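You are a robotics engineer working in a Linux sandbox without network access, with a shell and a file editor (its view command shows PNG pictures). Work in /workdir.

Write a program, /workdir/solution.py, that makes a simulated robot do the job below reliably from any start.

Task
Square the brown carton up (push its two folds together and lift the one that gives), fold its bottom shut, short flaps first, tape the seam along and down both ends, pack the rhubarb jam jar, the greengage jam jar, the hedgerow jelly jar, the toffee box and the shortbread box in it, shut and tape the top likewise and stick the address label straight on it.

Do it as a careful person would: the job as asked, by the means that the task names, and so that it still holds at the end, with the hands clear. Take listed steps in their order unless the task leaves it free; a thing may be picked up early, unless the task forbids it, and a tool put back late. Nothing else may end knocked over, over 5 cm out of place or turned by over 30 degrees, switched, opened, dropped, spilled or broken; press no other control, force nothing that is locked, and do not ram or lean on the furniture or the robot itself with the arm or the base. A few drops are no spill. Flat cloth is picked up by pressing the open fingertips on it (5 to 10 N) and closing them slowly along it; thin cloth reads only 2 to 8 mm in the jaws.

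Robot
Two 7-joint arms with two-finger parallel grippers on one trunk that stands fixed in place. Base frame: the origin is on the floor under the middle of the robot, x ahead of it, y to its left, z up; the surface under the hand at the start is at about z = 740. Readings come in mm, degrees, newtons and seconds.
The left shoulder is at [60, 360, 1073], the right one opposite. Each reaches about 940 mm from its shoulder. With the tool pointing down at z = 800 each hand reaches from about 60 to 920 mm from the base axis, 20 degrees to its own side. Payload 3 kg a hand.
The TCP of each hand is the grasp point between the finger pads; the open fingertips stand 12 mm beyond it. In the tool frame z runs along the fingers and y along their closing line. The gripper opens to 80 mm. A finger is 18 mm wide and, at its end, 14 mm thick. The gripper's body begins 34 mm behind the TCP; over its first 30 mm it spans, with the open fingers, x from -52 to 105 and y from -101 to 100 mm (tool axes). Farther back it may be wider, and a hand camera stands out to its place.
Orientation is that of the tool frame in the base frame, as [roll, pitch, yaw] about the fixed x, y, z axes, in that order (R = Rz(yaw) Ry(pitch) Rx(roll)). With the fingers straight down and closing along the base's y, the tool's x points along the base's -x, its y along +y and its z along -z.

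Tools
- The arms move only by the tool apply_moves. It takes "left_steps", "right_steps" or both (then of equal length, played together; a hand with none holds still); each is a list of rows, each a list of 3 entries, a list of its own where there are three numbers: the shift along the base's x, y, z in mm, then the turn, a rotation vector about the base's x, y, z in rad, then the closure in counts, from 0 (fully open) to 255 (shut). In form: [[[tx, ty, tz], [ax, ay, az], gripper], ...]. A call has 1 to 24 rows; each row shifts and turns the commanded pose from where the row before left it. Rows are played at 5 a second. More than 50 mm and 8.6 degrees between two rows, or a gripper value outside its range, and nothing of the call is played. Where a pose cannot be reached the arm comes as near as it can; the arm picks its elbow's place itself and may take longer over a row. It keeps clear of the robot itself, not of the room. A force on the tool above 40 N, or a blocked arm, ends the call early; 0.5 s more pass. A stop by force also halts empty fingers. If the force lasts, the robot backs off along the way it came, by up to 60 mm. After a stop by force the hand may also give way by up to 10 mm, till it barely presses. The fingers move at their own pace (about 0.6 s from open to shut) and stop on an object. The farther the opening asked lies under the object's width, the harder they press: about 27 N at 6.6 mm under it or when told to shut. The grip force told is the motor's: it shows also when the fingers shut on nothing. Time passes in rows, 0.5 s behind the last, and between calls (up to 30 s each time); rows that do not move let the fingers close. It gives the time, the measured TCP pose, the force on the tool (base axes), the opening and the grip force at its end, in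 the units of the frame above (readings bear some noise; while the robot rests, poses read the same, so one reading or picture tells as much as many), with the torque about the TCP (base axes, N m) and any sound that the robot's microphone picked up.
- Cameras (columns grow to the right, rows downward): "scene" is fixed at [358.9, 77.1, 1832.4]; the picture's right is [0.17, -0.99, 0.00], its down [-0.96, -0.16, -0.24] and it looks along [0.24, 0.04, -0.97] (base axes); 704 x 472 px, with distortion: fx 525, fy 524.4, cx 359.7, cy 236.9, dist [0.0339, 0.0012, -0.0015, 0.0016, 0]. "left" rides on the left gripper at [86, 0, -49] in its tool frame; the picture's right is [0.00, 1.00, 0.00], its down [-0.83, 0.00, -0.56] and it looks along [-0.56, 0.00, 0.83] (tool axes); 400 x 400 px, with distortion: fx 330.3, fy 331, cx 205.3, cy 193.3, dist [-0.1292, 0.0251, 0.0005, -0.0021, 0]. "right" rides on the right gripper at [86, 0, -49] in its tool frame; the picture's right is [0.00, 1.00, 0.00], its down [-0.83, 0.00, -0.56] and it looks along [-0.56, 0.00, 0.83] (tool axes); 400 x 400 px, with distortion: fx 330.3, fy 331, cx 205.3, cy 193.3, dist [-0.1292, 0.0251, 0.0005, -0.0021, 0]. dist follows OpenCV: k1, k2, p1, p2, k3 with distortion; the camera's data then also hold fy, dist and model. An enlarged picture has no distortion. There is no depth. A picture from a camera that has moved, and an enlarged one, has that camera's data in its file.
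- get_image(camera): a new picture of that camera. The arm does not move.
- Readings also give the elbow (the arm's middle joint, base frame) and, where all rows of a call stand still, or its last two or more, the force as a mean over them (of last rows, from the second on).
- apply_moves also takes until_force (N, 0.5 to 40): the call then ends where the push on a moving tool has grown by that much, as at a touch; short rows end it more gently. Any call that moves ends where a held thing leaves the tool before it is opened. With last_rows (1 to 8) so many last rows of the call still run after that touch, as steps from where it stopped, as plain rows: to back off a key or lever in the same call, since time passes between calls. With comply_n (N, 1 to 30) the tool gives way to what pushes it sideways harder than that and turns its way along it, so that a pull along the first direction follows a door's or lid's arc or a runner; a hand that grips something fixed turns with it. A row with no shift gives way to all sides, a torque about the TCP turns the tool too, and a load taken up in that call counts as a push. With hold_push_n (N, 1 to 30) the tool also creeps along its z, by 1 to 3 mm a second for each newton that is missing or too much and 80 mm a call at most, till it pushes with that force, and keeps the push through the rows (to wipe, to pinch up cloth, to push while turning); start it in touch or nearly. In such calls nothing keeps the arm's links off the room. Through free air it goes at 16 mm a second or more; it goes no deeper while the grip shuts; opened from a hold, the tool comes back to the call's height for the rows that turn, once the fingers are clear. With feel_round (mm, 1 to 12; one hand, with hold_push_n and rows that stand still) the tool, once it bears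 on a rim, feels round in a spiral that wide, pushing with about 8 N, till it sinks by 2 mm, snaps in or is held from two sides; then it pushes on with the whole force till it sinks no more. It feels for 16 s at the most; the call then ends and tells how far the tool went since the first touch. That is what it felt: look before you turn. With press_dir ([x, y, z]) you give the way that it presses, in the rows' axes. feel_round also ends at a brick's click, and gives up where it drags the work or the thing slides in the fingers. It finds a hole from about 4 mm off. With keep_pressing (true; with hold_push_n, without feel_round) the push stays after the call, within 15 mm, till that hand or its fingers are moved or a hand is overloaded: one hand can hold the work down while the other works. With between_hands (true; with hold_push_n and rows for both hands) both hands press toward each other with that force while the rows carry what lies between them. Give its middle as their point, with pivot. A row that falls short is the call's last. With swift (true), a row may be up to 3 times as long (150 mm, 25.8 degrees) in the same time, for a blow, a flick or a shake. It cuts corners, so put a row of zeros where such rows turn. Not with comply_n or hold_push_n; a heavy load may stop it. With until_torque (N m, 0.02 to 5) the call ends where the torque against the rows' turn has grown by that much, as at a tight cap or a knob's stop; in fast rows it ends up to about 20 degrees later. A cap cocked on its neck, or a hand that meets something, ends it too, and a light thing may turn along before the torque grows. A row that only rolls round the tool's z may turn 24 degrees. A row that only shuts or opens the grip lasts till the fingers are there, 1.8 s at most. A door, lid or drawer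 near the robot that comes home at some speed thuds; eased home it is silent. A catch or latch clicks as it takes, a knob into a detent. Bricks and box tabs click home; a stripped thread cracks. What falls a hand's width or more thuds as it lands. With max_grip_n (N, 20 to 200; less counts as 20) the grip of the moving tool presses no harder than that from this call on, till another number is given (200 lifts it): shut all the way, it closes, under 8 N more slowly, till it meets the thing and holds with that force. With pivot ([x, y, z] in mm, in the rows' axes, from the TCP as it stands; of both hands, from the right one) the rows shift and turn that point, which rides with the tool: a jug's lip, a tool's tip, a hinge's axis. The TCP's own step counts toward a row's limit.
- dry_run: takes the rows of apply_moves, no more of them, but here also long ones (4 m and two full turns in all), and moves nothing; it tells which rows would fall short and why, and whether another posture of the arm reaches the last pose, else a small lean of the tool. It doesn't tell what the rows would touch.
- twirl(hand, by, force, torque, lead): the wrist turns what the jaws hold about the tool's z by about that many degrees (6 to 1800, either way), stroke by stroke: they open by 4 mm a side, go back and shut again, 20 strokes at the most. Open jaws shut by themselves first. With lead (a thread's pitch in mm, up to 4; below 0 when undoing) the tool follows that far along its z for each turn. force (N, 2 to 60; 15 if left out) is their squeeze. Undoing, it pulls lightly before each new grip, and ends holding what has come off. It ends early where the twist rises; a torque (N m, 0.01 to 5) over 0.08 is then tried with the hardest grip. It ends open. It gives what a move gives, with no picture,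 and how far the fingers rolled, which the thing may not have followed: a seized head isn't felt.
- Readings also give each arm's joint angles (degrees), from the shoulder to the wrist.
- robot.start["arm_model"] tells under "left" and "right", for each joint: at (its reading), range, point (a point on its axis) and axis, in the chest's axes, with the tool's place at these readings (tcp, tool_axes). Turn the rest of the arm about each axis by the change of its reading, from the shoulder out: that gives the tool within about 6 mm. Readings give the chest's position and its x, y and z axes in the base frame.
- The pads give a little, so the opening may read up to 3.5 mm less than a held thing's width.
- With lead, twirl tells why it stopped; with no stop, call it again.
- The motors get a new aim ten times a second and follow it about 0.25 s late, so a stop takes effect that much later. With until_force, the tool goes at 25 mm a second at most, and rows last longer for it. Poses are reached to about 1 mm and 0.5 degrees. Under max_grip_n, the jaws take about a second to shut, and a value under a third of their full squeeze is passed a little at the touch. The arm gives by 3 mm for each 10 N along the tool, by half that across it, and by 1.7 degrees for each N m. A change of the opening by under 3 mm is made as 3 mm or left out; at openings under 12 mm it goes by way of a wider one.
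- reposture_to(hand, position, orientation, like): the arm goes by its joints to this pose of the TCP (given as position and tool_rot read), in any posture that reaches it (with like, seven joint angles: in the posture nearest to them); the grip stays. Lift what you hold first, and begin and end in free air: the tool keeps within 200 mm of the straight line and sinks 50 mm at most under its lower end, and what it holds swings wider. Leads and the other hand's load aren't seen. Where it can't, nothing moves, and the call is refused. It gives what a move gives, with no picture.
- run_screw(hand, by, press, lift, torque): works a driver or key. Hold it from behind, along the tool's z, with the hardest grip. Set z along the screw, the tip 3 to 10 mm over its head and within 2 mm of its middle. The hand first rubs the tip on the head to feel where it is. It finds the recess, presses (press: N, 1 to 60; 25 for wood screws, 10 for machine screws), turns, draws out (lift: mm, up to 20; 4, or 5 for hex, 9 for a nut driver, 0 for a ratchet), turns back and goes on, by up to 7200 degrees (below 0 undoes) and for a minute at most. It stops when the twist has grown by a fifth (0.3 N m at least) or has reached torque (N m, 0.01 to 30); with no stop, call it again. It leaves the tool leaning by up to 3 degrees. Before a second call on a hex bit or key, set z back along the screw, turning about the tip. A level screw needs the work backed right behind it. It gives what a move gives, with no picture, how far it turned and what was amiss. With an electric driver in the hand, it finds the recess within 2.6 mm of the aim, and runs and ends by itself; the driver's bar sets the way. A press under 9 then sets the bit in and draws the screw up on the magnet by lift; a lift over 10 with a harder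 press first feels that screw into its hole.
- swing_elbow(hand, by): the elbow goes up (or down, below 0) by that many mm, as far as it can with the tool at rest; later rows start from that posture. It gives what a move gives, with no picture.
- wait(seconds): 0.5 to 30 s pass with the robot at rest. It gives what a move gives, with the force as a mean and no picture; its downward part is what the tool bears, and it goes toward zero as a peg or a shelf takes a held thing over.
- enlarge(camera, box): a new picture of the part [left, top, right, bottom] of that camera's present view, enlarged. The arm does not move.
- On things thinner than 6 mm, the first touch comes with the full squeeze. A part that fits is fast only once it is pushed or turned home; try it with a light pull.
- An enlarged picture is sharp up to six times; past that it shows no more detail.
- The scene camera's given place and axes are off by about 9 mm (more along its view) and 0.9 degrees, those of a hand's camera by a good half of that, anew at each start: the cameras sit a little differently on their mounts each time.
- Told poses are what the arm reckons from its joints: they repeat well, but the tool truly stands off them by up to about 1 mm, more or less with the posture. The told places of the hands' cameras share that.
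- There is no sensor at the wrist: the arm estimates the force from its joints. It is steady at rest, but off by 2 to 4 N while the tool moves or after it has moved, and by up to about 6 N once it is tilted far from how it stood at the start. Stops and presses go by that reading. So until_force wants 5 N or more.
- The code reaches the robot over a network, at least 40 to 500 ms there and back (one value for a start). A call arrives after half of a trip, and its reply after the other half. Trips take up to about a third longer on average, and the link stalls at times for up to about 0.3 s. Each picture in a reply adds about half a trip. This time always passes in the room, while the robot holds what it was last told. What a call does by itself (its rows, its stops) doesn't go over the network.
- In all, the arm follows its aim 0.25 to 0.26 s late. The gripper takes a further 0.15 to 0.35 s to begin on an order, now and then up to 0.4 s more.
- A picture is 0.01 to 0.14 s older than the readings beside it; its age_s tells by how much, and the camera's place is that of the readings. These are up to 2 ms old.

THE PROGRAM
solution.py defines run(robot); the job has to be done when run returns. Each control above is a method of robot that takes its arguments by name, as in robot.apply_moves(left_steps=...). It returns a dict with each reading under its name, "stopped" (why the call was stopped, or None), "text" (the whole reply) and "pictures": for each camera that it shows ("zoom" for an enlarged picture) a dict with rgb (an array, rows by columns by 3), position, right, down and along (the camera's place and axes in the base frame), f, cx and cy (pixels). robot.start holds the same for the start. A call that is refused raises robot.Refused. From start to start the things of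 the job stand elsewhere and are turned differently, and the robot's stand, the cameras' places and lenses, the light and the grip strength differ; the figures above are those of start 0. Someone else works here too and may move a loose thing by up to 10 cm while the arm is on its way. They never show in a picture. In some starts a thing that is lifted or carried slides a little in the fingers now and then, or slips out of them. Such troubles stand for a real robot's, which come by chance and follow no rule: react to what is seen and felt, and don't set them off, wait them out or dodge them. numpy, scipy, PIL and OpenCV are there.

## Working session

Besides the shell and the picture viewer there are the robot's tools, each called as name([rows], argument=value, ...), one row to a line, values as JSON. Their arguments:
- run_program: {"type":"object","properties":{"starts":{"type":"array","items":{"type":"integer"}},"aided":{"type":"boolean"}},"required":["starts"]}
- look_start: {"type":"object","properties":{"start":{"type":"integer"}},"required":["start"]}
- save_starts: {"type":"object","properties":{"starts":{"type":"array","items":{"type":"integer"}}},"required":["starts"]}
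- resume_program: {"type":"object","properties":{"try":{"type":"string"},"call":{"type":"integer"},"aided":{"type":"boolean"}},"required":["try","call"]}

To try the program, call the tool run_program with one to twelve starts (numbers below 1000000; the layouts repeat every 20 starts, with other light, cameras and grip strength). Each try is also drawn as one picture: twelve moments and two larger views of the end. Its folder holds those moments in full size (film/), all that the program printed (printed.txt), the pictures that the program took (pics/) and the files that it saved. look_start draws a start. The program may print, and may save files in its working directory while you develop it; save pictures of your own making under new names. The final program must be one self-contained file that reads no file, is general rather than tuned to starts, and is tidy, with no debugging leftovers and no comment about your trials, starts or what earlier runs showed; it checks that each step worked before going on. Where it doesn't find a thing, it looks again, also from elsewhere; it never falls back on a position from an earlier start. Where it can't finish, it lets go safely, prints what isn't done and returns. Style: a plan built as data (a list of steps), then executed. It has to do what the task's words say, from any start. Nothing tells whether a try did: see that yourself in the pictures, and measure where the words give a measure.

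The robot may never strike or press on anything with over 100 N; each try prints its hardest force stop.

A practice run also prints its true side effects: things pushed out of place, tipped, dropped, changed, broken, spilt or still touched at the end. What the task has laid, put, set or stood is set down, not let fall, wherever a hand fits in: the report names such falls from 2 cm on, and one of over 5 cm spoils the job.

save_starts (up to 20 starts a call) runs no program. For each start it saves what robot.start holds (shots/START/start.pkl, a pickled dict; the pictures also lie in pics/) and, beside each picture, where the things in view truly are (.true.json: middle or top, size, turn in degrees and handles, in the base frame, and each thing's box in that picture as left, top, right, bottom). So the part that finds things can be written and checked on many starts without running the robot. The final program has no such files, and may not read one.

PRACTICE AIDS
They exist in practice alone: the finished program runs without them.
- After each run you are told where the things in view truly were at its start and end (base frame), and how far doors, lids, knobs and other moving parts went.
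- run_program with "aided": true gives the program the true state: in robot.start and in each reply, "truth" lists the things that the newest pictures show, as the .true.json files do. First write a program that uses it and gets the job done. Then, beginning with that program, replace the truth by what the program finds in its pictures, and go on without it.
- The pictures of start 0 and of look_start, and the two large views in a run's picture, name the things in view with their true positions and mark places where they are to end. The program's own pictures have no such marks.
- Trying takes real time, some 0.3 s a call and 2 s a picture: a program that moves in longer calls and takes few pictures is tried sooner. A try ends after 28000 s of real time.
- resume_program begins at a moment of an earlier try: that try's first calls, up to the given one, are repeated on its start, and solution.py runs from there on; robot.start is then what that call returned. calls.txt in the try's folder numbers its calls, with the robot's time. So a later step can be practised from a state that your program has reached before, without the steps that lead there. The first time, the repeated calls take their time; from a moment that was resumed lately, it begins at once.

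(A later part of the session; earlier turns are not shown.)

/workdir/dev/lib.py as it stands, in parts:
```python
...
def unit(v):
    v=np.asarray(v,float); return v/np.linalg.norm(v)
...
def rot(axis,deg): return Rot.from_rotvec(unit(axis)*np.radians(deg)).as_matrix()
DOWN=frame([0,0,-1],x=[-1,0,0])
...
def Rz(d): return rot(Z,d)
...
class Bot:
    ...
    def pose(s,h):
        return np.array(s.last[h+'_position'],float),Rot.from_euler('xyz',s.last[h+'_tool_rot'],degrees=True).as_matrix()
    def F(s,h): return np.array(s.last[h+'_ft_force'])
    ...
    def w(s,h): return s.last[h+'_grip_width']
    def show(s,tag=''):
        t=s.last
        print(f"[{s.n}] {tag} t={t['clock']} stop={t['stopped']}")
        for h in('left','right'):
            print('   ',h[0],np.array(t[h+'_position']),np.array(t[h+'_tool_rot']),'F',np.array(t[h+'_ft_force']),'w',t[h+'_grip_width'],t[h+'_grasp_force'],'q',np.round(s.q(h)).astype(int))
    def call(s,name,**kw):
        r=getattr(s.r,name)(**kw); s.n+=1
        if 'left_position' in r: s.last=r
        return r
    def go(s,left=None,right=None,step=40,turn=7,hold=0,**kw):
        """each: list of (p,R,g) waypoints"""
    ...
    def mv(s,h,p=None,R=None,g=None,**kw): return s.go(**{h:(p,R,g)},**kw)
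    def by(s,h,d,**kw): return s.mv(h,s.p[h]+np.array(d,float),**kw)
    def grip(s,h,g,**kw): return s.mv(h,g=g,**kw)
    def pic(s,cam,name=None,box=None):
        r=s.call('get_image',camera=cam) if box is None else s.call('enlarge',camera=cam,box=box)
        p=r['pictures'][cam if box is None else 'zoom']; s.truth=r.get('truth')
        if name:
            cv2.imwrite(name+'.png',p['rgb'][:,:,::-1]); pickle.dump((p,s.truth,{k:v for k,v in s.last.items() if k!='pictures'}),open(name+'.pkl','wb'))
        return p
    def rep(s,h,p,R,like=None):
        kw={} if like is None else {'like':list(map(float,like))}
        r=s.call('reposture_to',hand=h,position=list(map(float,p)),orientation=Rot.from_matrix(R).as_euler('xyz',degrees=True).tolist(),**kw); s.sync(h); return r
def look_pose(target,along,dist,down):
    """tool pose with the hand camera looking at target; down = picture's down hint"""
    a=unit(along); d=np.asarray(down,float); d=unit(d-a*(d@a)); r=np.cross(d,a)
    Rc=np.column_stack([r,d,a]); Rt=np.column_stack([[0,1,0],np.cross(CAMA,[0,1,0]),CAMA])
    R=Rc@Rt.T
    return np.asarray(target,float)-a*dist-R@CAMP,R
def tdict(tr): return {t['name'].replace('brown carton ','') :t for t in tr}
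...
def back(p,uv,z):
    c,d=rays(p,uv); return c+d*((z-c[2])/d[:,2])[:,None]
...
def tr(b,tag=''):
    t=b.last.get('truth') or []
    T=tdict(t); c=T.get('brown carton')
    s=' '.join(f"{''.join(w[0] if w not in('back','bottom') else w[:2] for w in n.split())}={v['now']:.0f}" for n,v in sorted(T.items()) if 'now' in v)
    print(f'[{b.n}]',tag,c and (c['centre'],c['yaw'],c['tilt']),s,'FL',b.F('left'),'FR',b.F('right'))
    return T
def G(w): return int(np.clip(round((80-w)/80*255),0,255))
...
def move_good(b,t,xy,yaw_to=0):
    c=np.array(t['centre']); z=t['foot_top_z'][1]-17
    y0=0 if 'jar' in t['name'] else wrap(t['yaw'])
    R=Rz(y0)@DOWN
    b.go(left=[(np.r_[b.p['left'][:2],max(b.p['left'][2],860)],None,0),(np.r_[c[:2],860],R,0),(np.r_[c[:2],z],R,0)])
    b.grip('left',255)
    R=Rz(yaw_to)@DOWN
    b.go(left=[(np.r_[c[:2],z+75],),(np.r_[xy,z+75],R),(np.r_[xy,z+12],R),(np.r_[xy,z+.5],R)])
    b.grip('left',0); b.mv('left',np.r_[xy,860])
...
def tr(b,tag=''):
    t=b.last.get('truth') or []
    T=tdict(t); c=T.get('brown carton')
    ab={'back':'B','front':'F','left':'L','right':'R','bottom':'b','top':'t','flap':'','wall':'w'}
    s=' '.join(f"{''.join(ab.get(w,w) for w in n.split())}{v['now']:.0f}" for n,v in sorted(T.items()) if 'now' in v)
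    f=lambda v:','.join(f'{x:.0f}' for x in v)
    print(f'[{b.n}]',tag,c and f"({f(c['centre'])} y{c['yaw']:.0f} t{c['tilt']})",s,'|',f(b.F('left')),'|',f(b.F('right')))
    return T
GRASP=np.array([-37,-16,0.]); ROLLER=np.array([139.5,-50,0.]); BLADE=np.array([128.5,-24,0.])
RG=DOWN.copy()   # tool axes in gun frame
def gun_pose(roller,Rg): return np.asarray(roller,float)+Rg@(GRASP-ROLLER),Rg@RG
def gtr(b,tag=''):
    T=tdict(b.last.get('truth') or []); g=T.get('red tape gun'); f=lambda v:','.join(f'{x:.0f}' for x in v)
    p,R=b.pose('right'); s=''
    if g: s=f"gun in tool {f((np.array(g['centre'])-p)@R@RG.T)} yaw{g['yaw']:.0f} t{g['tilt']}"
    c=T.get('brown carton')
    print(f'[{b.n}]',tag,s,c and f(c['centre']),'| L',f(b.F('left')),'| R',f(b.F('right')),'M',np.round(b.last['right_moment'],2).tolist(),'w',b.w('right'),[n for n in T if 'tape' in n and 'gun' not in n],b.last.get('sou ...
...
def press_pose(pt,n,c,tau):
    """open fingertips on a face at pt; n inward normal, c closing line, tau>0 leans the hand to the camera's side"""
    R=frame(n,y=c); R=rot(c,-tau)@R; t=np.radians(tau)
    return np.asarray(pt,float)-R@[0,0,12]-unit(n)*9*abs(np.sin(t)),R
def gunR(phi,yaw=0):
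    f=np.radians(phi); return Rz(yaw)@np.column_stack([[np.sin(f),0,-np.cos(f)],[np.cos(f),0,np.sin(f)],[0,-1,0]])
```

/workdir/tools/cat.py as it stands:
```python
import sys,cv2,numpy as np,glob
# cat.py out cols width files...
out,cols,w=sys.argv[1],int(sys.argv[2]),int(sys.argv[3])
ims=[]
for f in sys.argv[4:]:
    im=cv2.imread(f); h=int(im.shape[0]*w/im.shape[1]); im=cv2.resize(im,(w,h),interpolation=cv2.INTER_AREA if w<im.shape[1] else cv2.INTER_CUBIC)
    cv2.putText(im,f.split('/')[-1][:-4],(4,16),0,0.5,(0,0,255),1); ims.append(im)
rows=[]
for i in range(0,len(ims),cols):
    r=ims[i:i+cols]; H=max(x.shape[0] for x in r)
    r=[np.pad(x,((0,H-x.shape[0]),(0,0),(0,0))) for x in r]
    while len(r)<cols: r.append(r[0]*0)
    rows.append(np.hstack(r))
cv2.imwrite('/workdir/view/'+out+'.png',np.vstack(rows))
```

View /workdir/view/a.png

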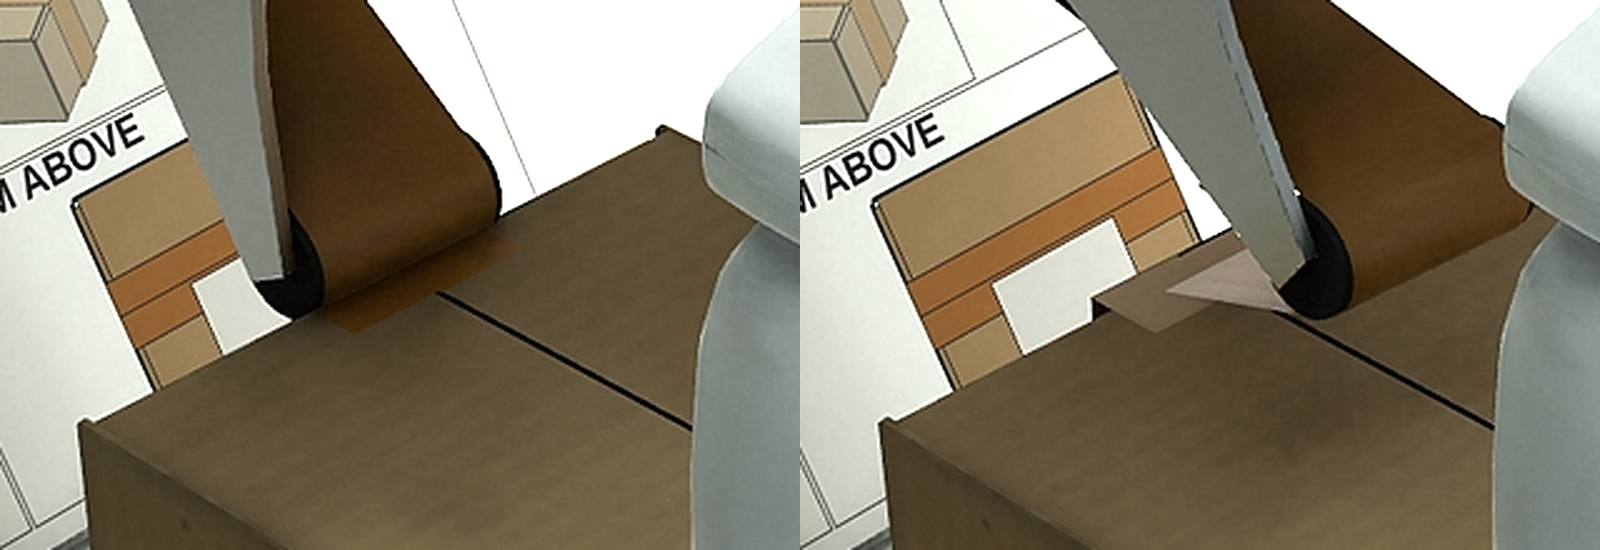

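```bash
cd /workdir
cat >> dev/lib.py <<'E'
def roll_pose(c,x,z,ang,phi,F,yaw=0,gap=0):
    """roller on the surface point (x,z) rel. top centre c; ang: normal's angle from +x towards +z"""
    n=np.array([np.cos(np.radians(ang)),0,np.sin(np.radians(ang))]); Rg=gunR(phi)
    t=np.cross(Rg[:,2],unit(Rg@(ROLLER-GRASP)))
    p=np.array([x,0,z])+n*(12.5+gap)-F*(0.45*n+1.05*t*(t@n))
    return gun_pose(c+Rz(yaw)@p,Rz(yaw)@Rg)
E
cat > solution.py <<'E'
import sys; sys.path.insert(0,'/workdir/dev')
from lib import *
def run(robot):
    b=Bot(robot); b.g['left']=G(50); b.p['left']=np.array([455,109,930.]); b.R['left']=DOWN
    c=np.array([542.5,109,923.75]); F=6
    P=lambda *a,**k: roll_pose(c,*a,**k)
    b.go(right=[P(118.5,-58,0,-5,0,gap=10)],step=10,turn=3)
    b.go(right=[P(118.5,-58,0,-5,F)],step=4,hold=2); gtr(b,'wall')
    b.go(right=[P(118.5,-5,0,-5,F)],step=6,hold=2); gtr(b,'up')
    b.go(right=[P(118.5,-4,20,-5,F),P(117,-1,45,-3,F),P(116,0,65,0,F),P(116,0,90,0,F)],step=4,hold=2); gtr(b,'corner')
    b.go(right=[P(50,0,90,0,10)],step=6,hold=2); gtr(b,'top'); tr(b)
    b.go(left=[([455,109,950],),([455,109,1010],),([420,330,1050],)],step=10); tr(b,'left off')
    b.pic('scene','s0',[280,120,480,300])
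    b.go(right=[P(-30,0,90,20,10)],step=8,hold=2); gtr(b,'top'); tr(b)
    b.go(right=[P(-105,0,90,62,F)],step=8,turn=3,hold=2); gtr(b,'top'); tr(b)
    b.pic('scene','s1',[280,120,480,300])
    b.go(left=[([620,250,1050],Rz(-180)@DOWN if 0 else DOWN),([630,109,1000],),([630,109,945],)]); b.mv('left',[630,109,930],step=4,hold=2); tr(b,'left on')
    b.go(right=[P(-116,0,90,65,F),P(-116,0,115,65,F),P(-117,-1,135,65,F),P(-118.5,-4,160,68,F),P(-118.5,-5,180,70,F)],step=4,hold=2); gtr(b,'corner')
    b.go(right=[P(-118.5,-58,180,70,F)],step=6,hold=2); gtr(b,'down'); b.show()
    b.pic('scene','s2',[340,160,540,340])
    for phi in (60,52,45,38):
        b.go(right=[P(-118.5,-58,180,phi,F)],step=6,turn=2,hold=2); gtr(b,phi)
    b.go(right=[P(-118.5,-58,180,phi,0,gap=35)],step=6,hold=2); gtr(b,'away')
    b.pic('scene','s3',[340,160,540,340])
E
```

```text
(no output)
```

resume_program(try="028_start3", call=100, aided=true)

```text
start 3: the program ran to its end; ended at 402 s after 23 calls; force stops 1, the hardest at 40 N; side effects: parcel back bottom is still touched; parcel front bottom is still touched; parcel gun is still touched; picture: runs/029_start3/film.png
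truly, at the start (base frame, mm): brown carton middle [604.0, 57.0, 742.0], turned -76.0 degrees; rhubarb jam jar middle [482.0, 299.0, 771.0], turned -50.0 degrees; brown carton inside top [560.0, 46.0, 823.0], turned -76.0 degrees; greengage jam jar middle [597.0, 236.0, 771.0], turned 162.0 degrees; hedgerow jelly jar middle [454.0, 211.0, 771.0], turned 11.0 degrees; toffee box middle [644.0, 324.0, 770.0], turned 15.0 degrees; shortbread box middle [739.0, 379.0, 767.0], turned -131.0 degrees; address label middle [685.0, -470.0, 815.0], turned -90.0 degrees; brown carton back bottom flap middle [554.0, -120.0, 751.0], turned to 0.0 degrees (shut 90.0, open 0.0); brown carton back wall middle [642.0, -98.0, 751.0], turned to 178.0 degrees (shut 90.0, open 0.0); brown carton left top flap middle [680.0, 112.0, 748.0], turned to 0.0 degrees (shut 90.0, open 0.0); brown carton left wall middle [595.0, 91.0, 748.0], turned to 2.0 degrees (shut 90.0, open 0.0); red tape gun middle [615.0, -311.0, 769.0], turned -1.0 degrees; brown carton front bottom flap middle [515.0, 35.0, 742.0], turned to 0.0 degrees (shut 90.0, open 0.0); brown carton left bottom flap middle [510.0, 70.0, 748.0], turned to 0.0 degrees (shut 90.0, open 0.0); brown carton front top flap middle [692.0, 79.0, 742.0], turned to 0.0 degrees (shut 90.0, open 0.0)
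truly, at the end (base frame, mm): brown carton middle [560.0, 192.0, 871.0], turned -179.0 degrees; rhubarb jam jar middle [440.0, 419.0, 771.0], turned -50.0 degrees; brown carton inside top [561.0, 110.0, 916.0], turned -179.0 degrees; greengage jam jar middle [651.0, 433.0, 771.0], turned 163.0 degrees; hedgerow jelly jar middle [510.0, 420.0, 771.0], turned 11.0 degrees; toffee box middle [725.0, 410.0, 770.0], turned 0.0 degrees; shortbread box middle [816.0, 400.0, 767.0], turned 180.0 degrees; address label middle [685.0, -470.0, 815.0], turned -90.0 degrees; red tape gun middle [331.0, 111.0, 1012.0], turned 2.0 degrees; brown carton left wall middle [677.0, 111.0, 871.0], turned to 89.7 degrees (shut 90.0, open 0.0); brown carton front bottom flap middle [560.0, 151.0, 922.0], turned to 90.3 degrees (shut 90.0, open 0.0); brown carton back bottom flap middle [560.0, 69.0, 922.0], turned to 90.3 degrees (shut 90.0, open 0.0); brown carton back wall middle [561.0, 28.0, 871.0], turned to 90.3 degrees (shut 90.0, open 0.0); brown carton right bottom flap middle [484.0, 109.0, 918.0], turned to 90.0 degrees (shut 90.0, open 0.0); brown carton front top flap middle [560.0, 191.0, 780.0], turned to 0.8 degrees (shut 90.0, open 0.0); brown carton right wall middle [443.0, 108.0, 871.0], turned to 89.7 degrees (shut 90.0, open 0.0)
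truly, parts that move: brown carton back bottom flap turns from 90 (shut) to 0 (open) degrees: 0 at the start, 0 to 90.3 on the way, 90.3 at the end; brown carton back wall turns from 90 (shut) to 0 (open) degrees: 178 at the start, 90.3 to 178 on the way, 90.3 at the end; brown carton left top flap turns from 90 (shut) to 0 (open) degrees: 0 at the start, 0 to 0 on the way, 0 at the end; brown carton left wall turns from 90 (shut) to 0 (open) degrees: 2 at the start, 2 to 89.7 on the way, 89.7 at the end; brown carton front bottom flap turns from 90 (shut) to 0 (open) degrees: 0 at the start, 0 to 90.3 on the way, 90.3 at the end; brown carton left bottom flap turns from 90 (shut) to 0 (open) degrees: 0 at the start, 0 to 0 on the way, 0 at the end; brown carton front top flap turns from 90 (shut) to 0 (open) degrees: 0 at the start, -0.1 to 0.8 on the way, 0.8 at the end; brown carton right bottom flap turns from 90 (shut) to 0 (open) degrees: 89.6 at the start, 89.6 to 90.3 on the way, 90 at the end
[2] wall gun in tool 36,18,-1 yaw175 t90 543,190,871 | L -4,-0,23 | R 3,2,-4 M [0.33, -0.92, -0.32] w 21.8 [] 
[3] up gun in tool 36,18,0 yaw177 t90 543,190,871 | L -4,-0,23 | R 1,2,-5 M [0.21, -0.83, -0.53] w 21.8 [] 
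[4] corner gun in tool 36,18,-0 yaw62 t90 543,190,871 | L -4,-0,23 | R -0,2,-1 M [0.23, -0.21, -0.37] w 21.8 [] 
[5] top gun in tool 35,18,0 yaw109 t91 543,190,871 | L -3,-0,22 | R -1,2,7 M [0.17, 0.09, -0.3] w 21.8 [] 
[5]  (543,190,871 y180 t90) Bb90 Bw90 Fb90 Ft0 Lw90 Rb90 Rt0 Rw90 | -3,-0,22 | -1,2,7
[7] left off (543,191,871 y180 t90) Bb90 Bw90 Fb90 Ft1 Lw90 Rb90 Rt0 Rw90 | 2,-2,-0 | -1,2,7
[9] top gun in tool 35,18,-0 yaw2 t91 543,191,871 | L 2,-1,-0 | R -1,2,7 M [0.04, -0.49, -0.24] w 21.8 [] 
[9]  (543,191,871 y180 t90) Bb90 Bw90 Fb90 Ft1 Lw90 Rb90 Rt0 Rw90 | 2,-1,-0 | -1,2,7
[11] top gun in tool 36,20,-1 yaw0 t90 543,191,871 | L 2,-1,0 | R -4,2,0 M [0.25, -0.53, -0.45] w 22.4 [] 
[11]  (543,191,871 y180 t90) Bb90 Bw90 Fb90 Ft1 Lw90 Rb90 Rt0 Rw90 | 2,-1,0 | -4,2,0
[14] left on (543,190,871 y180 t90) Bb90 Bw90 Fb90 Ft-0 Lw90 Rb90 Rt0 Rw90 | -3,1,19 | -2,1,-1
[15] corner gun in tool 36,19,-1 yaw0 t90 543,190,871 | L -2,1,19 | R -11,2,8 M [0.12, -1.05, -0.55] w 21.8 [] 
[16] down gun in tool 30,27,-1 yaw0 t91 551,191,871 | L 11,1,14 | R -30,-1,22 M [-0.23, -3.33, -1.1] w 26.8 [] 
[16]  t=391.1 stop=None
    l [634.7 111.2 935. ] [-180.     0.9 -179.8] F [11.1  1.  13.6] w 49.9 0.1 q [ 22  22   2 110  -1  47  24]
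    r [252.2 110.5 963.9] [ 90.2 -14.6 179.7] F [-29.6  -0.9  22.4] w 26.8 44.3 q [ -5   9  60 155 142  68 -69]
STOP stopped in row 4 (right hand): the force on the tool passed its limit at 40
[18] 60 gun in tool 35,17,-1 yaw0 t90 560,192,871 | L 1,-1,1 | R -4,2,-2 M [0.1, 0.12, -0.46] w 22.6 [] 
[19] 52 gun in tool 35,19,-1 yaw1 t91 560,192,871 | L -0,-1,2 | R -3,1,-4 M [0.16, 0.12, -0.37] w 22.1 [] 
[20] 45 gun in tool 35,18,-1 yaw2 t91 560,192,871 | L -1,-0,3 | R -3,1,-3 M [0.08, 0.12, -0.45] w 22.1 [] 
[21] 38 gun in tool 34,18,-1 yaw2 t91 560,192,871 | L -0,-0,3 | R -3,2,-3 M [0.09, 0.09, -0.36] w 22.1 [] 
[22] away gun in tool 34,19,-1 yaw2 t91 560,192,871 | L -0,-0,3 | R -3,1,-4 M [0.23, 0.01, -0.33] w 22.1 []
```

```bash
cd /workdir && python3 tools/cat.py a 4 450 runs/029_start3/s?.png
```

```text
(no output)
```

View /workdir/view/a.png

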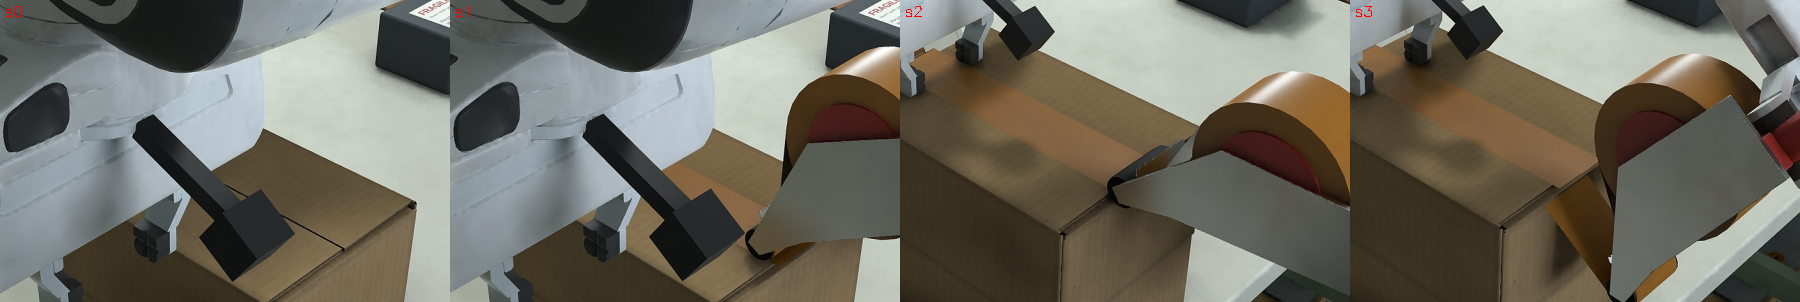

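```bash
cd /workdir && cat > solution.py <<'E'
import sys; sys.path.insert(0,'/workdir/dev')
from lib import *
def run(robot):
    b=Bot(robot); b.g['left']=G(50); b.p['left']=np.array([630,109,930.]); b.R['left']=DOWN
    c=np.array([542.5,109,923.75]); F=6
    P=lambda *a,**k: roll_pose(c,*a,**k)
    b.go(right=[P(-114,0,90,65,F),P(-115,0,115,68,4),P(-117,-2,140,70,1),P(-118.5,-4,160,72,0,gap=1),P(-118.5,-6,180,75,0,gap=1.5)],step=4,hold=2); gtr(b,'corner')
    b.go(right=[P(-118.5,-10,180,75,0,gap=1),P(-118.5,-12,180,75,F)],step=4,hold=2); gtr(b,'corner')
    b.go(right=[P(-118.5,-58,180,72,F)],step=6,hold=2); gtr(b,'down'); b.show()
    b.pic('scene','s0',[340,160,540,340])
    for phi in (62,54,48,42):
        b.go(right=[P(-118.5,-58,180,phi,F)],step=6,turn=2,hold=2); gtr(b,phi); print(b.last['text'][:0],[l for l in b.last['text'].split('\n') if 'sound' in l or 'hear' in l])
    b.pic('scene','s1',[340,160,540,340])
    b.go(right=[P(-118.5,-58,180,phi,0,gap=35)],step=6,hold=2); gtr(b,'away')
    b.pic('scene','s2',[340,160,540,340])
    b.go(right=[P(-118.5,-20,180,60,0,gap=60),P(-118.5,100,180,60,0,gap=60)],step=10,hold=2); gtr(b,'away')
    b.pic('scene','s3',[340,160,540,340])
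E
```

```text
(no output)
```

resume_program(try="029_start3", call=114, aided=true)

```text
start 3: the program ran to its end; ended at 409 s after 13 calls; force stops 0; side effects: parcel back bottom is still touched; parcel front bottom is still touched; parcel gun is still touched; picture: runs/030_start3/film.png
truly, at the start (base frame, mm): brown carton middle [604.0, 57.0, 742.0], turned -76.0 degrees; rhubarb jam jar middle [482.0, 299.0, 771.0], turned -50.0 degrees; brown carton inside top [560.0, 46.0, 823.0], turned -76.0 degrees; greengage jam jar middle [597.0, 236.0, 771.0], turned 162.0 degrees; hedgerow jelly jar middle [454.0, 211.0, 771.0], turned 11.0 degrees; toffee box middle [644.0, 324.0, 770.0], turned 15.0 degrees; shortbread box middle [739.0, 379.0, 767.0], turned -131.0 degrees; address label middle [685.0, -470.0, 815.0], turned -90.0 degrees; brown carton back bottom flap middle [554.0, -120.0, 751.0], turned to 0.0 degrees (shut 90.0, open 0.0); brown carton back wall middle [642.0, -98.0, 751.0], turned to 178.0 degrees (shut 90.0, open 0.0); brown carton left top flap middle [680.0, 112.0, 748.0], turned to 0.0 degrees (shut 90.0, open 0.0); brown carton left wall middle [595.0, 91.0, 748.0], turned to 2.0 degrees (shut 90.0, open 0.0); red tape gun middle [615.0, -311.0, 769.0], turned -1.0 degrees; brown carton front bottom flap middle [515.0, 35.0, 742.0], turned to 0.0 degrees (shut 90.0, open 0.0); brown carton left bottom flap middle [510.0, 70.0, 748.0], turned to 0.0 degrees (shut 90.0, open 0.0); brown carton front top flap middle [692.0, 79.0, 742.0], turned to 0.0 degrees (shut 90.0, open 0.0)
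truly, at the end (base frame, mm): brown carton middle [544.0, 189.0, 871.0], turned -180.0 degrees; rhubarb jam jar middle [440.0, 419.0, 771.0], turned -50.0 degrees; brown carton inside top [544.0, 108.0, 916.0], turned -180.0 degrees; greengage jam jar middle [651.0, 433.0, 771.0], turned 163.0 degrees; hedgerow jelly jar middle [510.0, 420.0, 771.0], turned 11.0 degrees; toffee box middle [725.0, 410.0, 770.0], turned 0.0 degrees; shortbread box middle [816.0, 400.0, 767.0], turned 180.0 degrees; address label middle [685.0, -470.0, 815.0], turned -90.0 degrees; red tape gun middle [255.0, 110.0, 1140.0], turned 0.0 degrees; brown carton left wall middle [660.0, 108.0, 871.0], turned to 89.5 degrees (shut 90.0, open 0.0); brown carton front bottom flap middle [544.0, 149.0, 922.0], turned to 90.3 degrees (shut 90.0, open 0.0); brown carton back bottom flap middle [543.0, 66.0, 922.0], turned to 90.3 degrees (shut 90.0, open 0.0); brown carton back wall middle [543.0, 26.0, 871.0], turned to 90.5 degrees (shut 90.0, open 0.0); brown carton right bottom flap middle [467.0, 107.0, 918.0], turned to 90.0 degrees (shut 90.0, open 0.0); brown carton front top flap middle [544.0, 189.0, 780.0], turned to -0.3 degrees (shut 90.0, open 0.0); brown carton right wall middle [426.0, 107.0, 871.0], turned to 89.5 degrees (shut 90.0, open 0.0)
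truly, parts that move: brown carton back bottom flap turns from 90 (shut) to 0 (open) degrees: 0 at the start, 0 to 90.3 on the way, 90.3 at the end; brown carton back wall turns from 90 (shut) to 0 (open) degrees: 178 at the start, 90.4 to 178 on the way, 90.5 at the end; brown carton left top flap turns from 90 (shut) to 0 (open) degrees: 0 at the start, 0 to 0 on the way, -0 at the end; brown carton left wall turns from 90 (shut) to 0 (open) degrees: 2 at the start, 2 to 89.6 on the way, 89.5 at the end; brown carton front bottom flap turns from 90 (shut) to 0 (open) degrees: 0 at the start, 0 to 90.3 on the way, 90.3 at the end; brown carton left bottom flap turns from 90 (shut) to 0 (open) degrees: 0 at the start, 0 to 0 on the way, 0 at the end; brown carton front top flap turns from 90 (shut) to 0 (open) degrees: 0 at the start, -0.4 to 0.7 on the way, -0.3 at the end; brown carton right bottom flap turns from 90 (shut) to 0 (open) degrees: 90 at the start, 90 to 90.1 on the way, 90 at the end
[1] corner gun in tool 37,19,-1 yaw0 t90 544,189,872 | L -3,0,18 | R -4,2,-5 M [0.34, 0.05, -0.39] w 21.8 [] 
[2] corner gun in tool 37,19,-0 yaw0 t90 545,189,872 | L 1,-1,17 | R -9,2,-2 M [0.17, 0.37, -0.43] w 21.8 [] 
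[3] down gun in tool 37,19,-0 yaw0 t90 544,189,872 | L 1,-1,17 | R -11,4,-2 M [0.13, 0.7, -0.37] w 21.8 [] 
[3]  t=393.6 stop=None
    l [631.9 109.1 935.5] [ 180.     0.4 -179.9] F [ 0.9 -1.1 16.9] w 49.9 0.0 q [ 22  22   2 110  -1  48  24]
    r [255.2 109.3 954.1] [  90.   -19.2 -179.7] F [-10.7   3.9  -1.7] w 21.8 44.0 q [ -6  14  59 154 140  68 -68]
[5] 62 gun in tool 36,19,-0 yaw0 t90 544,189,872 | L 1,-1,18 | R -8,2,-3 M [0.15, 0.9, -0.35] w 21.8 [] 
 []
[6] 54 gun in tool 36,19,-1 yaw0 t90 544,189,872 | L 0,-1,18 | R -8,2,-4 M [0.29, 0.79, -0.54] w 21.8 [] 
 []
[7] 48 gun in tool 37,19,-1 yaw0 t90 544,190,872 | L 0,-1,18 | R -10,2,-4 M [0.27, 0.84, -0.73] w 21.8 [] 
 []
[8] 42 gun in tool 36,18,-0 yaw0 t90 545,189,872 | L 2,-1,17 | R -11,2,-3 M [0.14, 0.86, -0.54] w 21.8 [] 
 ['heard: snap']
[10] away gun in tool 36,18,-1 yaw0 t90 544,189,871 | L -3,-0,18 | R -3,2,-2 M [0.01, 0.11, -0.45] w 21.8 [] 
[12] away gun in tool 35,19,-1 yaw0 t90 544,189,871 | L -2,-0,19 | R -2,1,-4 M [0.22, 0.05, -0.4] w 21.8 []
```

```bash
cd /workdir && python3 tools/cat.py a 4 450 runs/030_start3/s?.png
```

```text
(no output)
```

View /workdir/view/a.png

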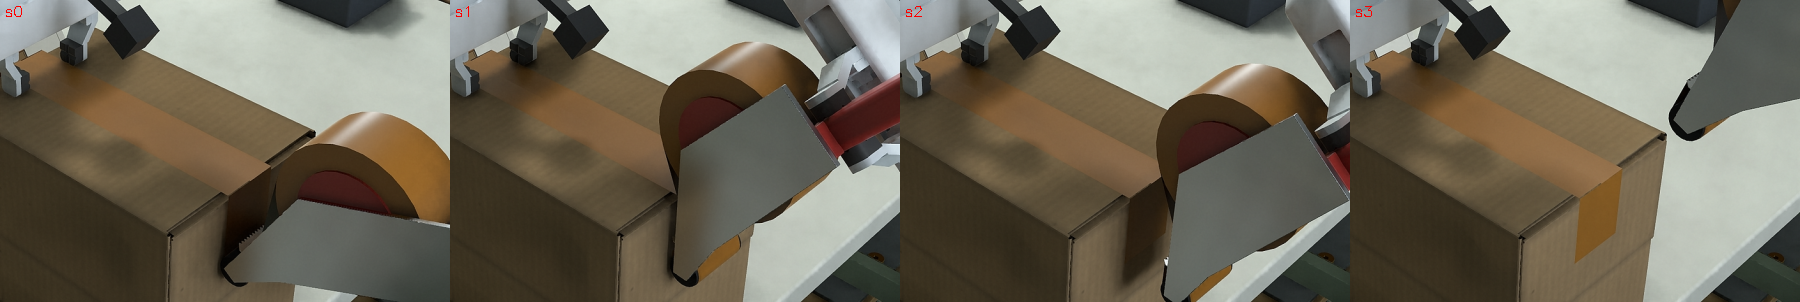

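```bash
cd /workdir
cat > solution.py <<'E'
import sys; sys.path.insert(0,'/workdir/dev')
from lib import *
def run(robot):
    b=Bot(robot); b.g['left']=G(50)
    b.by('left',[0,0,60],step=10)
    c=np.array([615,-311,769.]); Rg=Rz(-1); p=c+Rg@GRASP
    b.go(right=[([400,-150,1080],gunR(90)@RG),([560,-320,950],Rg@RG),(p+[0,0,40],)],step=30,turn=6); gtr(b); b.show()
    b.mv('right',p+[0,0,1],step=8); gtr(b); b.grip('right',0); b.by('right',[0,0,200]); gtr(b)
    b.go(left=[([700,109,1020],Rz(-90)@DOWN,0),([720,109,980],Rz(-180)@DOWN)]); b.pic('left','l0')
    b.go(left=[([500,109,1150],Rz(-180)@DOWN)]); b.pic('left','l1')
    c=np.array([543.5,107.5,740.])
    def hands(a,half,lift):
        t=np.radians(a); Ra=rot(Y,a); mid=np.array([0,0,118.5*abs(np.sin(t))+max(131*np.cos(t),-53*np.cos(t))+lift]); out={}
        for h,s in(('left',1),('right',-1)):
            p,R=press_pose(mid+Ra@[0,s*half,-25],-s*Y,Ra@X*s,np.interp(a,[0,180],[-8,10])); out[h]=(c+p,R,0)
        return out
    def play(L,**kw): return b.go(left=[e['left'] for e in L],right=[e['right'] for e in L],**kw)
    a0=hands(0,100,0)
    b.go(left=[([543,280,1050],Rz(-90)@DOWN),(a0['left'][0]+[0,10,120],a0['left'][1]),a0['left']],
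         right=[([543,-70,1050],Rz(90)@DOWN),(a0['right'][0]+[0,-10,120],a0['right'][1]),a0['right']]); b.show()
    half=77
    play([hands(0,86,0),hands(0,half,0)],step=5,hold=3); tr(b,half)
    play([hands(0,half,15)],step=5,hold=1); T=tr(b)
    play([hands(a,half,15) for a in range(15,91,15)]); tr(b)
    play([hands(a,half,15) for a in range(105,181,15)]); tr(b)
    play([hands(180,half,0)],step=5,hold=2); tr(b); b.show()
    play([hands(180,100,0)],step=10); T=tr(b)
    a0=hands(180,110,0)
    b.go(left=[(a0['left'][0]+[0,20,160],),(c+[0,200,1060-740],DOWN,0)],right=[(a0['right'][0]+[0,-20,160],),(c+[0,-200,1060-740],DOWN,0)]); T=tr(b); b.show()
    for n,v in T.items():
        if 'pivot' in v: print(n,v['centre'],v['pivot'])
E
```

```text
(no output)
```

resume_program(try="030_start3", call=127, aided=true)

```text
start 3: the program ran to its end; ended at 458 s after 20 calls; force stops 0; side effects: none; picture: runs/031_start3/film.png
truly, at the start (base frame, mm): brown carton middle [604.0, 57.0, 742.0], turned -76.0 degrees; rhubarb jam jar middle [482.0, 299.0, 771.0], turned -50.0 degrees; brown carton inside top [560.0, 46.0, 823.0], turned -76.0 degrees; greengage jam jar middle [597.0, 236.0, 771.0], turned 162.0 degrees; hedgerow jelly jar middle [454.0, 211.0, 771.0], turned 11.0 degrees; toffee box middle [644.0, 324.0, 770.0], turned 15.0 degrees; shortbread box middle [739.0, 379.0, 767.0], turned -131.0 degrees; address label middle [685.0, -470.0, 815.0], turned -90.0 degrees; brown carton back bottom flap middle [554.0, -120.0, 751.0], turned to 0.0 degrees (shut 90.0, open 0.0); brown carton back wall middle [642.0, -98.0, 751.0], turned to 178.0 degrees (shut 90.0, open 0.0); brown carton left top flap middle [680.0, 112.0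, 748.0], turned to 0.0 degrees (shut 90.0, open 0.0); brown carton left wall middle [595.0, 91.0, 748.0], turned to 2.0 degrees (shut 90.0, open 0.0); red tape gun middle [615.0, -311.0, 769.0], turned -1.0 degrees; brown carton front bottom flap middle [515.0, 35.0, 742.0], turned to 0.0 degrees (shut 90.0, open 0.0); brown carton left bottom flap middle [510.0, 70.0, 748.0], turned to 0.0 degrees (shut 90.0, open 0.0); brown carton front top flap middle [692.0, 79.0, 742.0], turned to 0.0 degrees (shut 90.0, open 0.0)
truly, at the end (base frame, mm): brown carton middle [543.0, 190.0, 792.0], turned 0.0 degrees; rhubarb jam jar middle [440.0, 419.0, 771.0], turned -50.0 degrees; greengage jam jar middle [651.0, 433.0, 771.0], turned 163.0 degrees; hedgerow jelly jar middle [509.0, 436.0, 771.0], turned 11.0 degrees; toffee box middle [725.0, 410.0, 770.0], turned 0.0 degrees; shortbread box middle [816.0, 400.0, 767.0], turned 180.0 degrees; address label middle [685.0, -470.0, 815.0], turned -90.0 degrees; brown carton front top flap middle [543.0, 189.0, 884.0], turned to 0.3 degrees (shut 90.0, open 0.0); brown carton back top flap middle [545.0, 26.0, 884.0], turned to 0.4 degrees (shut 90.0, open 0.0); brown carton left top flap middle [427.0, 107.0, 880.0], turned to -0.0 degrees (shut 90.0, open 0.0); brown carton right top flap middle [661.0, 108.0, 880.0], turned to 0.0 degrees (shut 90.0, open 0.0); brown carton back wall middle [545.0, 26.0, 792.0], turned to 90.6 degrees (shut 90.0, open 0.0); brown carton left wall middle [427.0, 107.0, 792.0], turned to 89.4 degrees (shut 90.0, open 0.0); brown carton front bottom flap middle [543.0, 149.0, 742.0], turned to 90.2 degrees (shut 90.0, open 0.0); brown carton right wall middle [661.0, 108.0, 792.0], turned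 to 89.4 degrees (shut 90.0, open 0.0); brown carton back bottom flap middle [545.0, 67.0, 742.0], turned to 90.2 degrees (shut 90.0, open 0.0)
truly, parts that move: brown carton back bottom flap turns from 90 (shut) to 0 (open) degrees: 0 at the start, 0 to 90.3 on the way, 90.2 at the end; brown carton back wall turns from 90 (shut) to 0 (open) degrees: 178 at the start, 90.5 to 178 on the way, 90.6 at the end; brown carton left top flap turns from 90 (shut) to 0 (open) degrees: 0 at the start, 0 to 0 on the way, -0 at the end; brown carton left wall turns from 90 (shut) to 0 (open) degrees: 2 at the start, 2 to 89.6 on the way, 89.4 at the end; brown carton front bottom flap turns from 90 (shut) to 0 (open) degrees: 0 at the start, 0 to 90.3 on the way, 90.2 at the end; brown carton left bottom flap turns from 90 (shut) to 0 (open) degrees: 0 at the start, 0 to 90 on the way, 90 at the end; brown carton front top flap turns from 90 (shut) to 0 (open) degrees: 0 at the start, -0.4 to 0.4 on the way, 0.3 at the end; brown carton right bottom flap turns from 90 (shut) to 0 (open) degrees: 90 at the start, 90 to 90 on the way, 90 at the end
[3]  gun in tool 37,16,0 yaw-1 t0 543,190,871 | L 2,-0,1 | R -2,-0,-3 M [-0.02, 0.07, 0.05] w 21.8 [] 
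[3]  t=418.1 stop=None
    l [629.8 110.2 985. ] [ 179.9    0.1 -179.9] F [ 1.5 -0.5  1. ] w 49.9 0.1 q [ 22  18   2 108  -1  54  24]
    r [ 578.6 -325.5  809.7] [-179.9    0.   179. ] F [-2.  -0.2 -2.7] w 21.8 43.8 q [-32  28  33 131 -32  29  27]
[4]  gun in tool 37,16,1 yaw-1 t0 543,190,871 | L 1,-0,1 | R -0,-0,-3 M [0.06, 0.24, 0.05] w 21.8 [] 
[6]  gun in tool 38,16,-201 yaw-1 t0 543,190,871 | L 1,-1,1 | R -1,-1,-1 M [0.08, -0.08, -0.01] w 80.1 [] 
[13]  t=438.3 stop=None
    l [540.9 222.8 837.2] [179.3  81.2  89.2] F [ 3.3 -3.3  2.6] w 80.1 0.1 q [ -22   36   16  126   75   76 -159]
    r [543.   -6.5 848.7] [-179.8   82.1  -89.7] F [-0.7  1.9  0.6] w 80.1 0.0 q [ -47   85   70  126   36   15 -136]
[14] 77 (544,190,871 y-180 t90) Bb90 Bw90 Fb90 Ft0 Lw90 Rb90 Rt0 Rw90 | 2,7,3 | -4,-10,3
[15]  (544,191,886 y-180 t90) Bb90 Bw90 Fb90 Ft0 Lw90 Rb90 Rt0 Rw90 | 2,7,-1 | -3,-8,2
[16]  (552,188,864 y74 t88) Bb90 Bw90 Fb90 Ft0 Lw90 Rb90 Rt0 Rw90 | 2,9,8 | -0,-12,-7
[17]  (542,186,792 y1 t85) Bb90 Bw91 Fb90 Ft0 Lw89 Rb90 Rt0 Rw89 | 2,6,8 | -4,-11,3
[18]  (543,190,792 y0 t90) Bb90 Bw91 Fb90 Ft0 Lw89 Rb90 Rt0 Rw89 | 2,7,11 | -4,-9,5
[18]  t=451.6 stop=None
    l [543.1 204.8 811.7] [-179.8  -80.5  -90. ] F [ 2.3  7.4 11.2] w 80.1 0.1 q [-16  39  12 124  78  76  19]
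    r [544.7  11.  821.7] [179.2 -80.3  91. ] F [-3.6 -8.7  5. ] w 80.1 0.1 q [-32  66  58 118  72  31  22]
[19]  (543,190,792 y0 t90) Bb90 Bw91 Fb90 Ft0 Lw89 Rb90 Rt0 Rw89 | 2,-5,2 | -3,3,1
[20]  (543,190,792 y0 t90) Bb90 Bw91 Fb90 Ft0 Lw89 Rb90 Rt0 Rw89 | 1,-1,0 | -1,0,1
[20]  t=457.7 stop=None
    l [ 542.5  308.6 1049.8] [180.   -0.4 179.7] F [ 1.1 -1.   0.1] w 80.1 0.0 q [-10 -10  15 132   3  57   4]
    r [ 544.3  -92.9 1060.1] [-179.7   -0.2 -179.7] F [-0.8  0.4  1.2] w 80.1 0.0 q [-34   4  64 118  -4  61  32]
front top flap [543.0, 189.0, 884.0] [543.0, 190.0, 843.0]
right top flap [661.0, 108.0, 880.0] [661.0, 108.0, 839.0]
back wall [545.0, 26.0, 792.0] [660.0, 28.0, 792.0]
left wall [427.0, 107.0, 792.0] [430.0, 28.0, 792.0]
front bottom flap [543.0, 149.0, 742.0] [543.0, 190.0, 742.0]
right wall [661.0, 108.0, 792.0] [658.0, 188.0, 792.0]
back bottom flap [545.0, 67.0, 742.0] [545.0, 26.0, 742.0]
right bottom flap [620.0, 108.0, 746.0] [661.0, 108.0, 746.0]
```

```bash
cd /workdir && python3 tools/cat.py a 4 450 runs/031_start3/l?.png runs/031_start3/film/{10,11}*.png; tail -1 runs/031_start3/calls.txt
```

```text
147 457.7 s apply_moves
```

View /workdir/view/a.png

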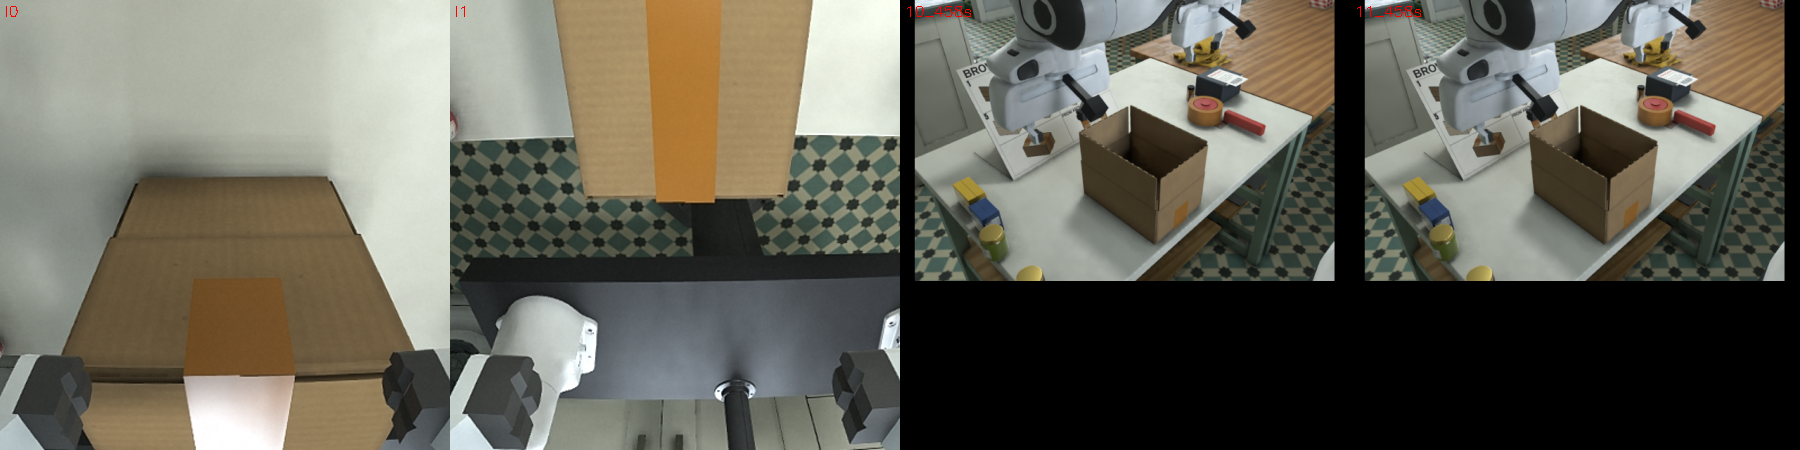

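```bash
cd /workdir
cat > solution.py <<'E'
import sys; sys.path.insert(0,'/workdir/dev')
from lib import *
def run(robot):
    b=Bot(robot); b.g['left']=b.g['right']=0; b.R['left']=b.pose('left')[1]
    b.rep('right',[544,-150,1060],DOWN,[15,5,10,120,0,55,25])
    c=np.array([544,107.7,843.]); Q=Rz(.4)
    def hands(th,r=60,lean=8,dz=0):
        t=np.radians(th); out={}
        for h,s in(('left',1),('right',-1)):
            pt=np.array([0,s*(81.7+r*np.sin(t)-1.75*np.cos(t)),r*np.cos(t)+1.75*np.sin(t)+dz])
            R=rot(X,-s*lean)@Rz(-90*s)@DOWN; out[h]=(c+Q@(pt-R@[9,0,12]),Q@R,0)
        return out
    def play(L,**kw): return b.go(left=[e['left'] for e in L],right=[e['right'] for e in L],**kw)
    play([hands(-10,dz=60),hands(-10)]); tr(b)
    for ths in ((0,15,30,45),(60,75,90),(100,)):
        play([hands(t) for t in ths],step=12,hold=2); tr(b,ths[-1])
    b.call('wait',seconds=10)
    play([hands(t) for t in (80,60,40)]+[hands(40,dz=100)],step=12); T=tr(b,'back')
    b.mv('right',[500,-300,1050],DOWN)
    todo=[('rhubarb jam jar',(440,419),62,-70,24,0,50),('hedgerow jelly jar',(509,436),62,0,24,0,50),('greengage jam jar',(651,433),62,70,24,0,50),('toffee box',(725,410),60,-50,-30,13,40),('shortbread box',(816,400),55,52,-30,-15,40)]
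    for n,xy,hh,L,W,off,wd in todo:
        p=np.array([xy[0]+off*(1 if L>=0 else -1),xy[1],740+hh+1.]); 
        b.go(left=[(np.r_[b.p['left'][:2],1000],),(np.r_[p[:2],900],DOWN,0),(p,)]); b.grip('left',255); w=b.w('left')
        R=Q@(DOWN if L>=0 else Rz(-179.9)@DOWN); e=c+Q@[L+off,W,0]
        b.go(left=[(np.r_[p[:2],980],),(np.r_[(p[:2]+e[:2])/2,980],Rz(-90 if L<0 else 0)@DOWN),(np.r_[e[:2],980],R),(np.r_[e[:2],835],)],step=30); F0=b.F('left')
        for z in (822,817,813):
            b.mv('left',np.r_[e[:2],z],step=5,hold=2); t=tdict(b.last['truth']).get(n); print(n,w,b.w('left'),z,b.pose('left')[0],b.F('left'),t and t['foot_top_z'])
        b.grip('left',G(wd+8)); b.mv('left',np.r_[e[:2],980],step=20); T=tr(b); print(T.get(n))
        if L<0: b.mv('left',[600,300,1000],Rz(-90)@DOWN)
    b.go(left=look_pose([544,108,780],[0,0,-1],330,[1,0,0])); b.pic('left','l0')
E
```

```text
(no output)
```

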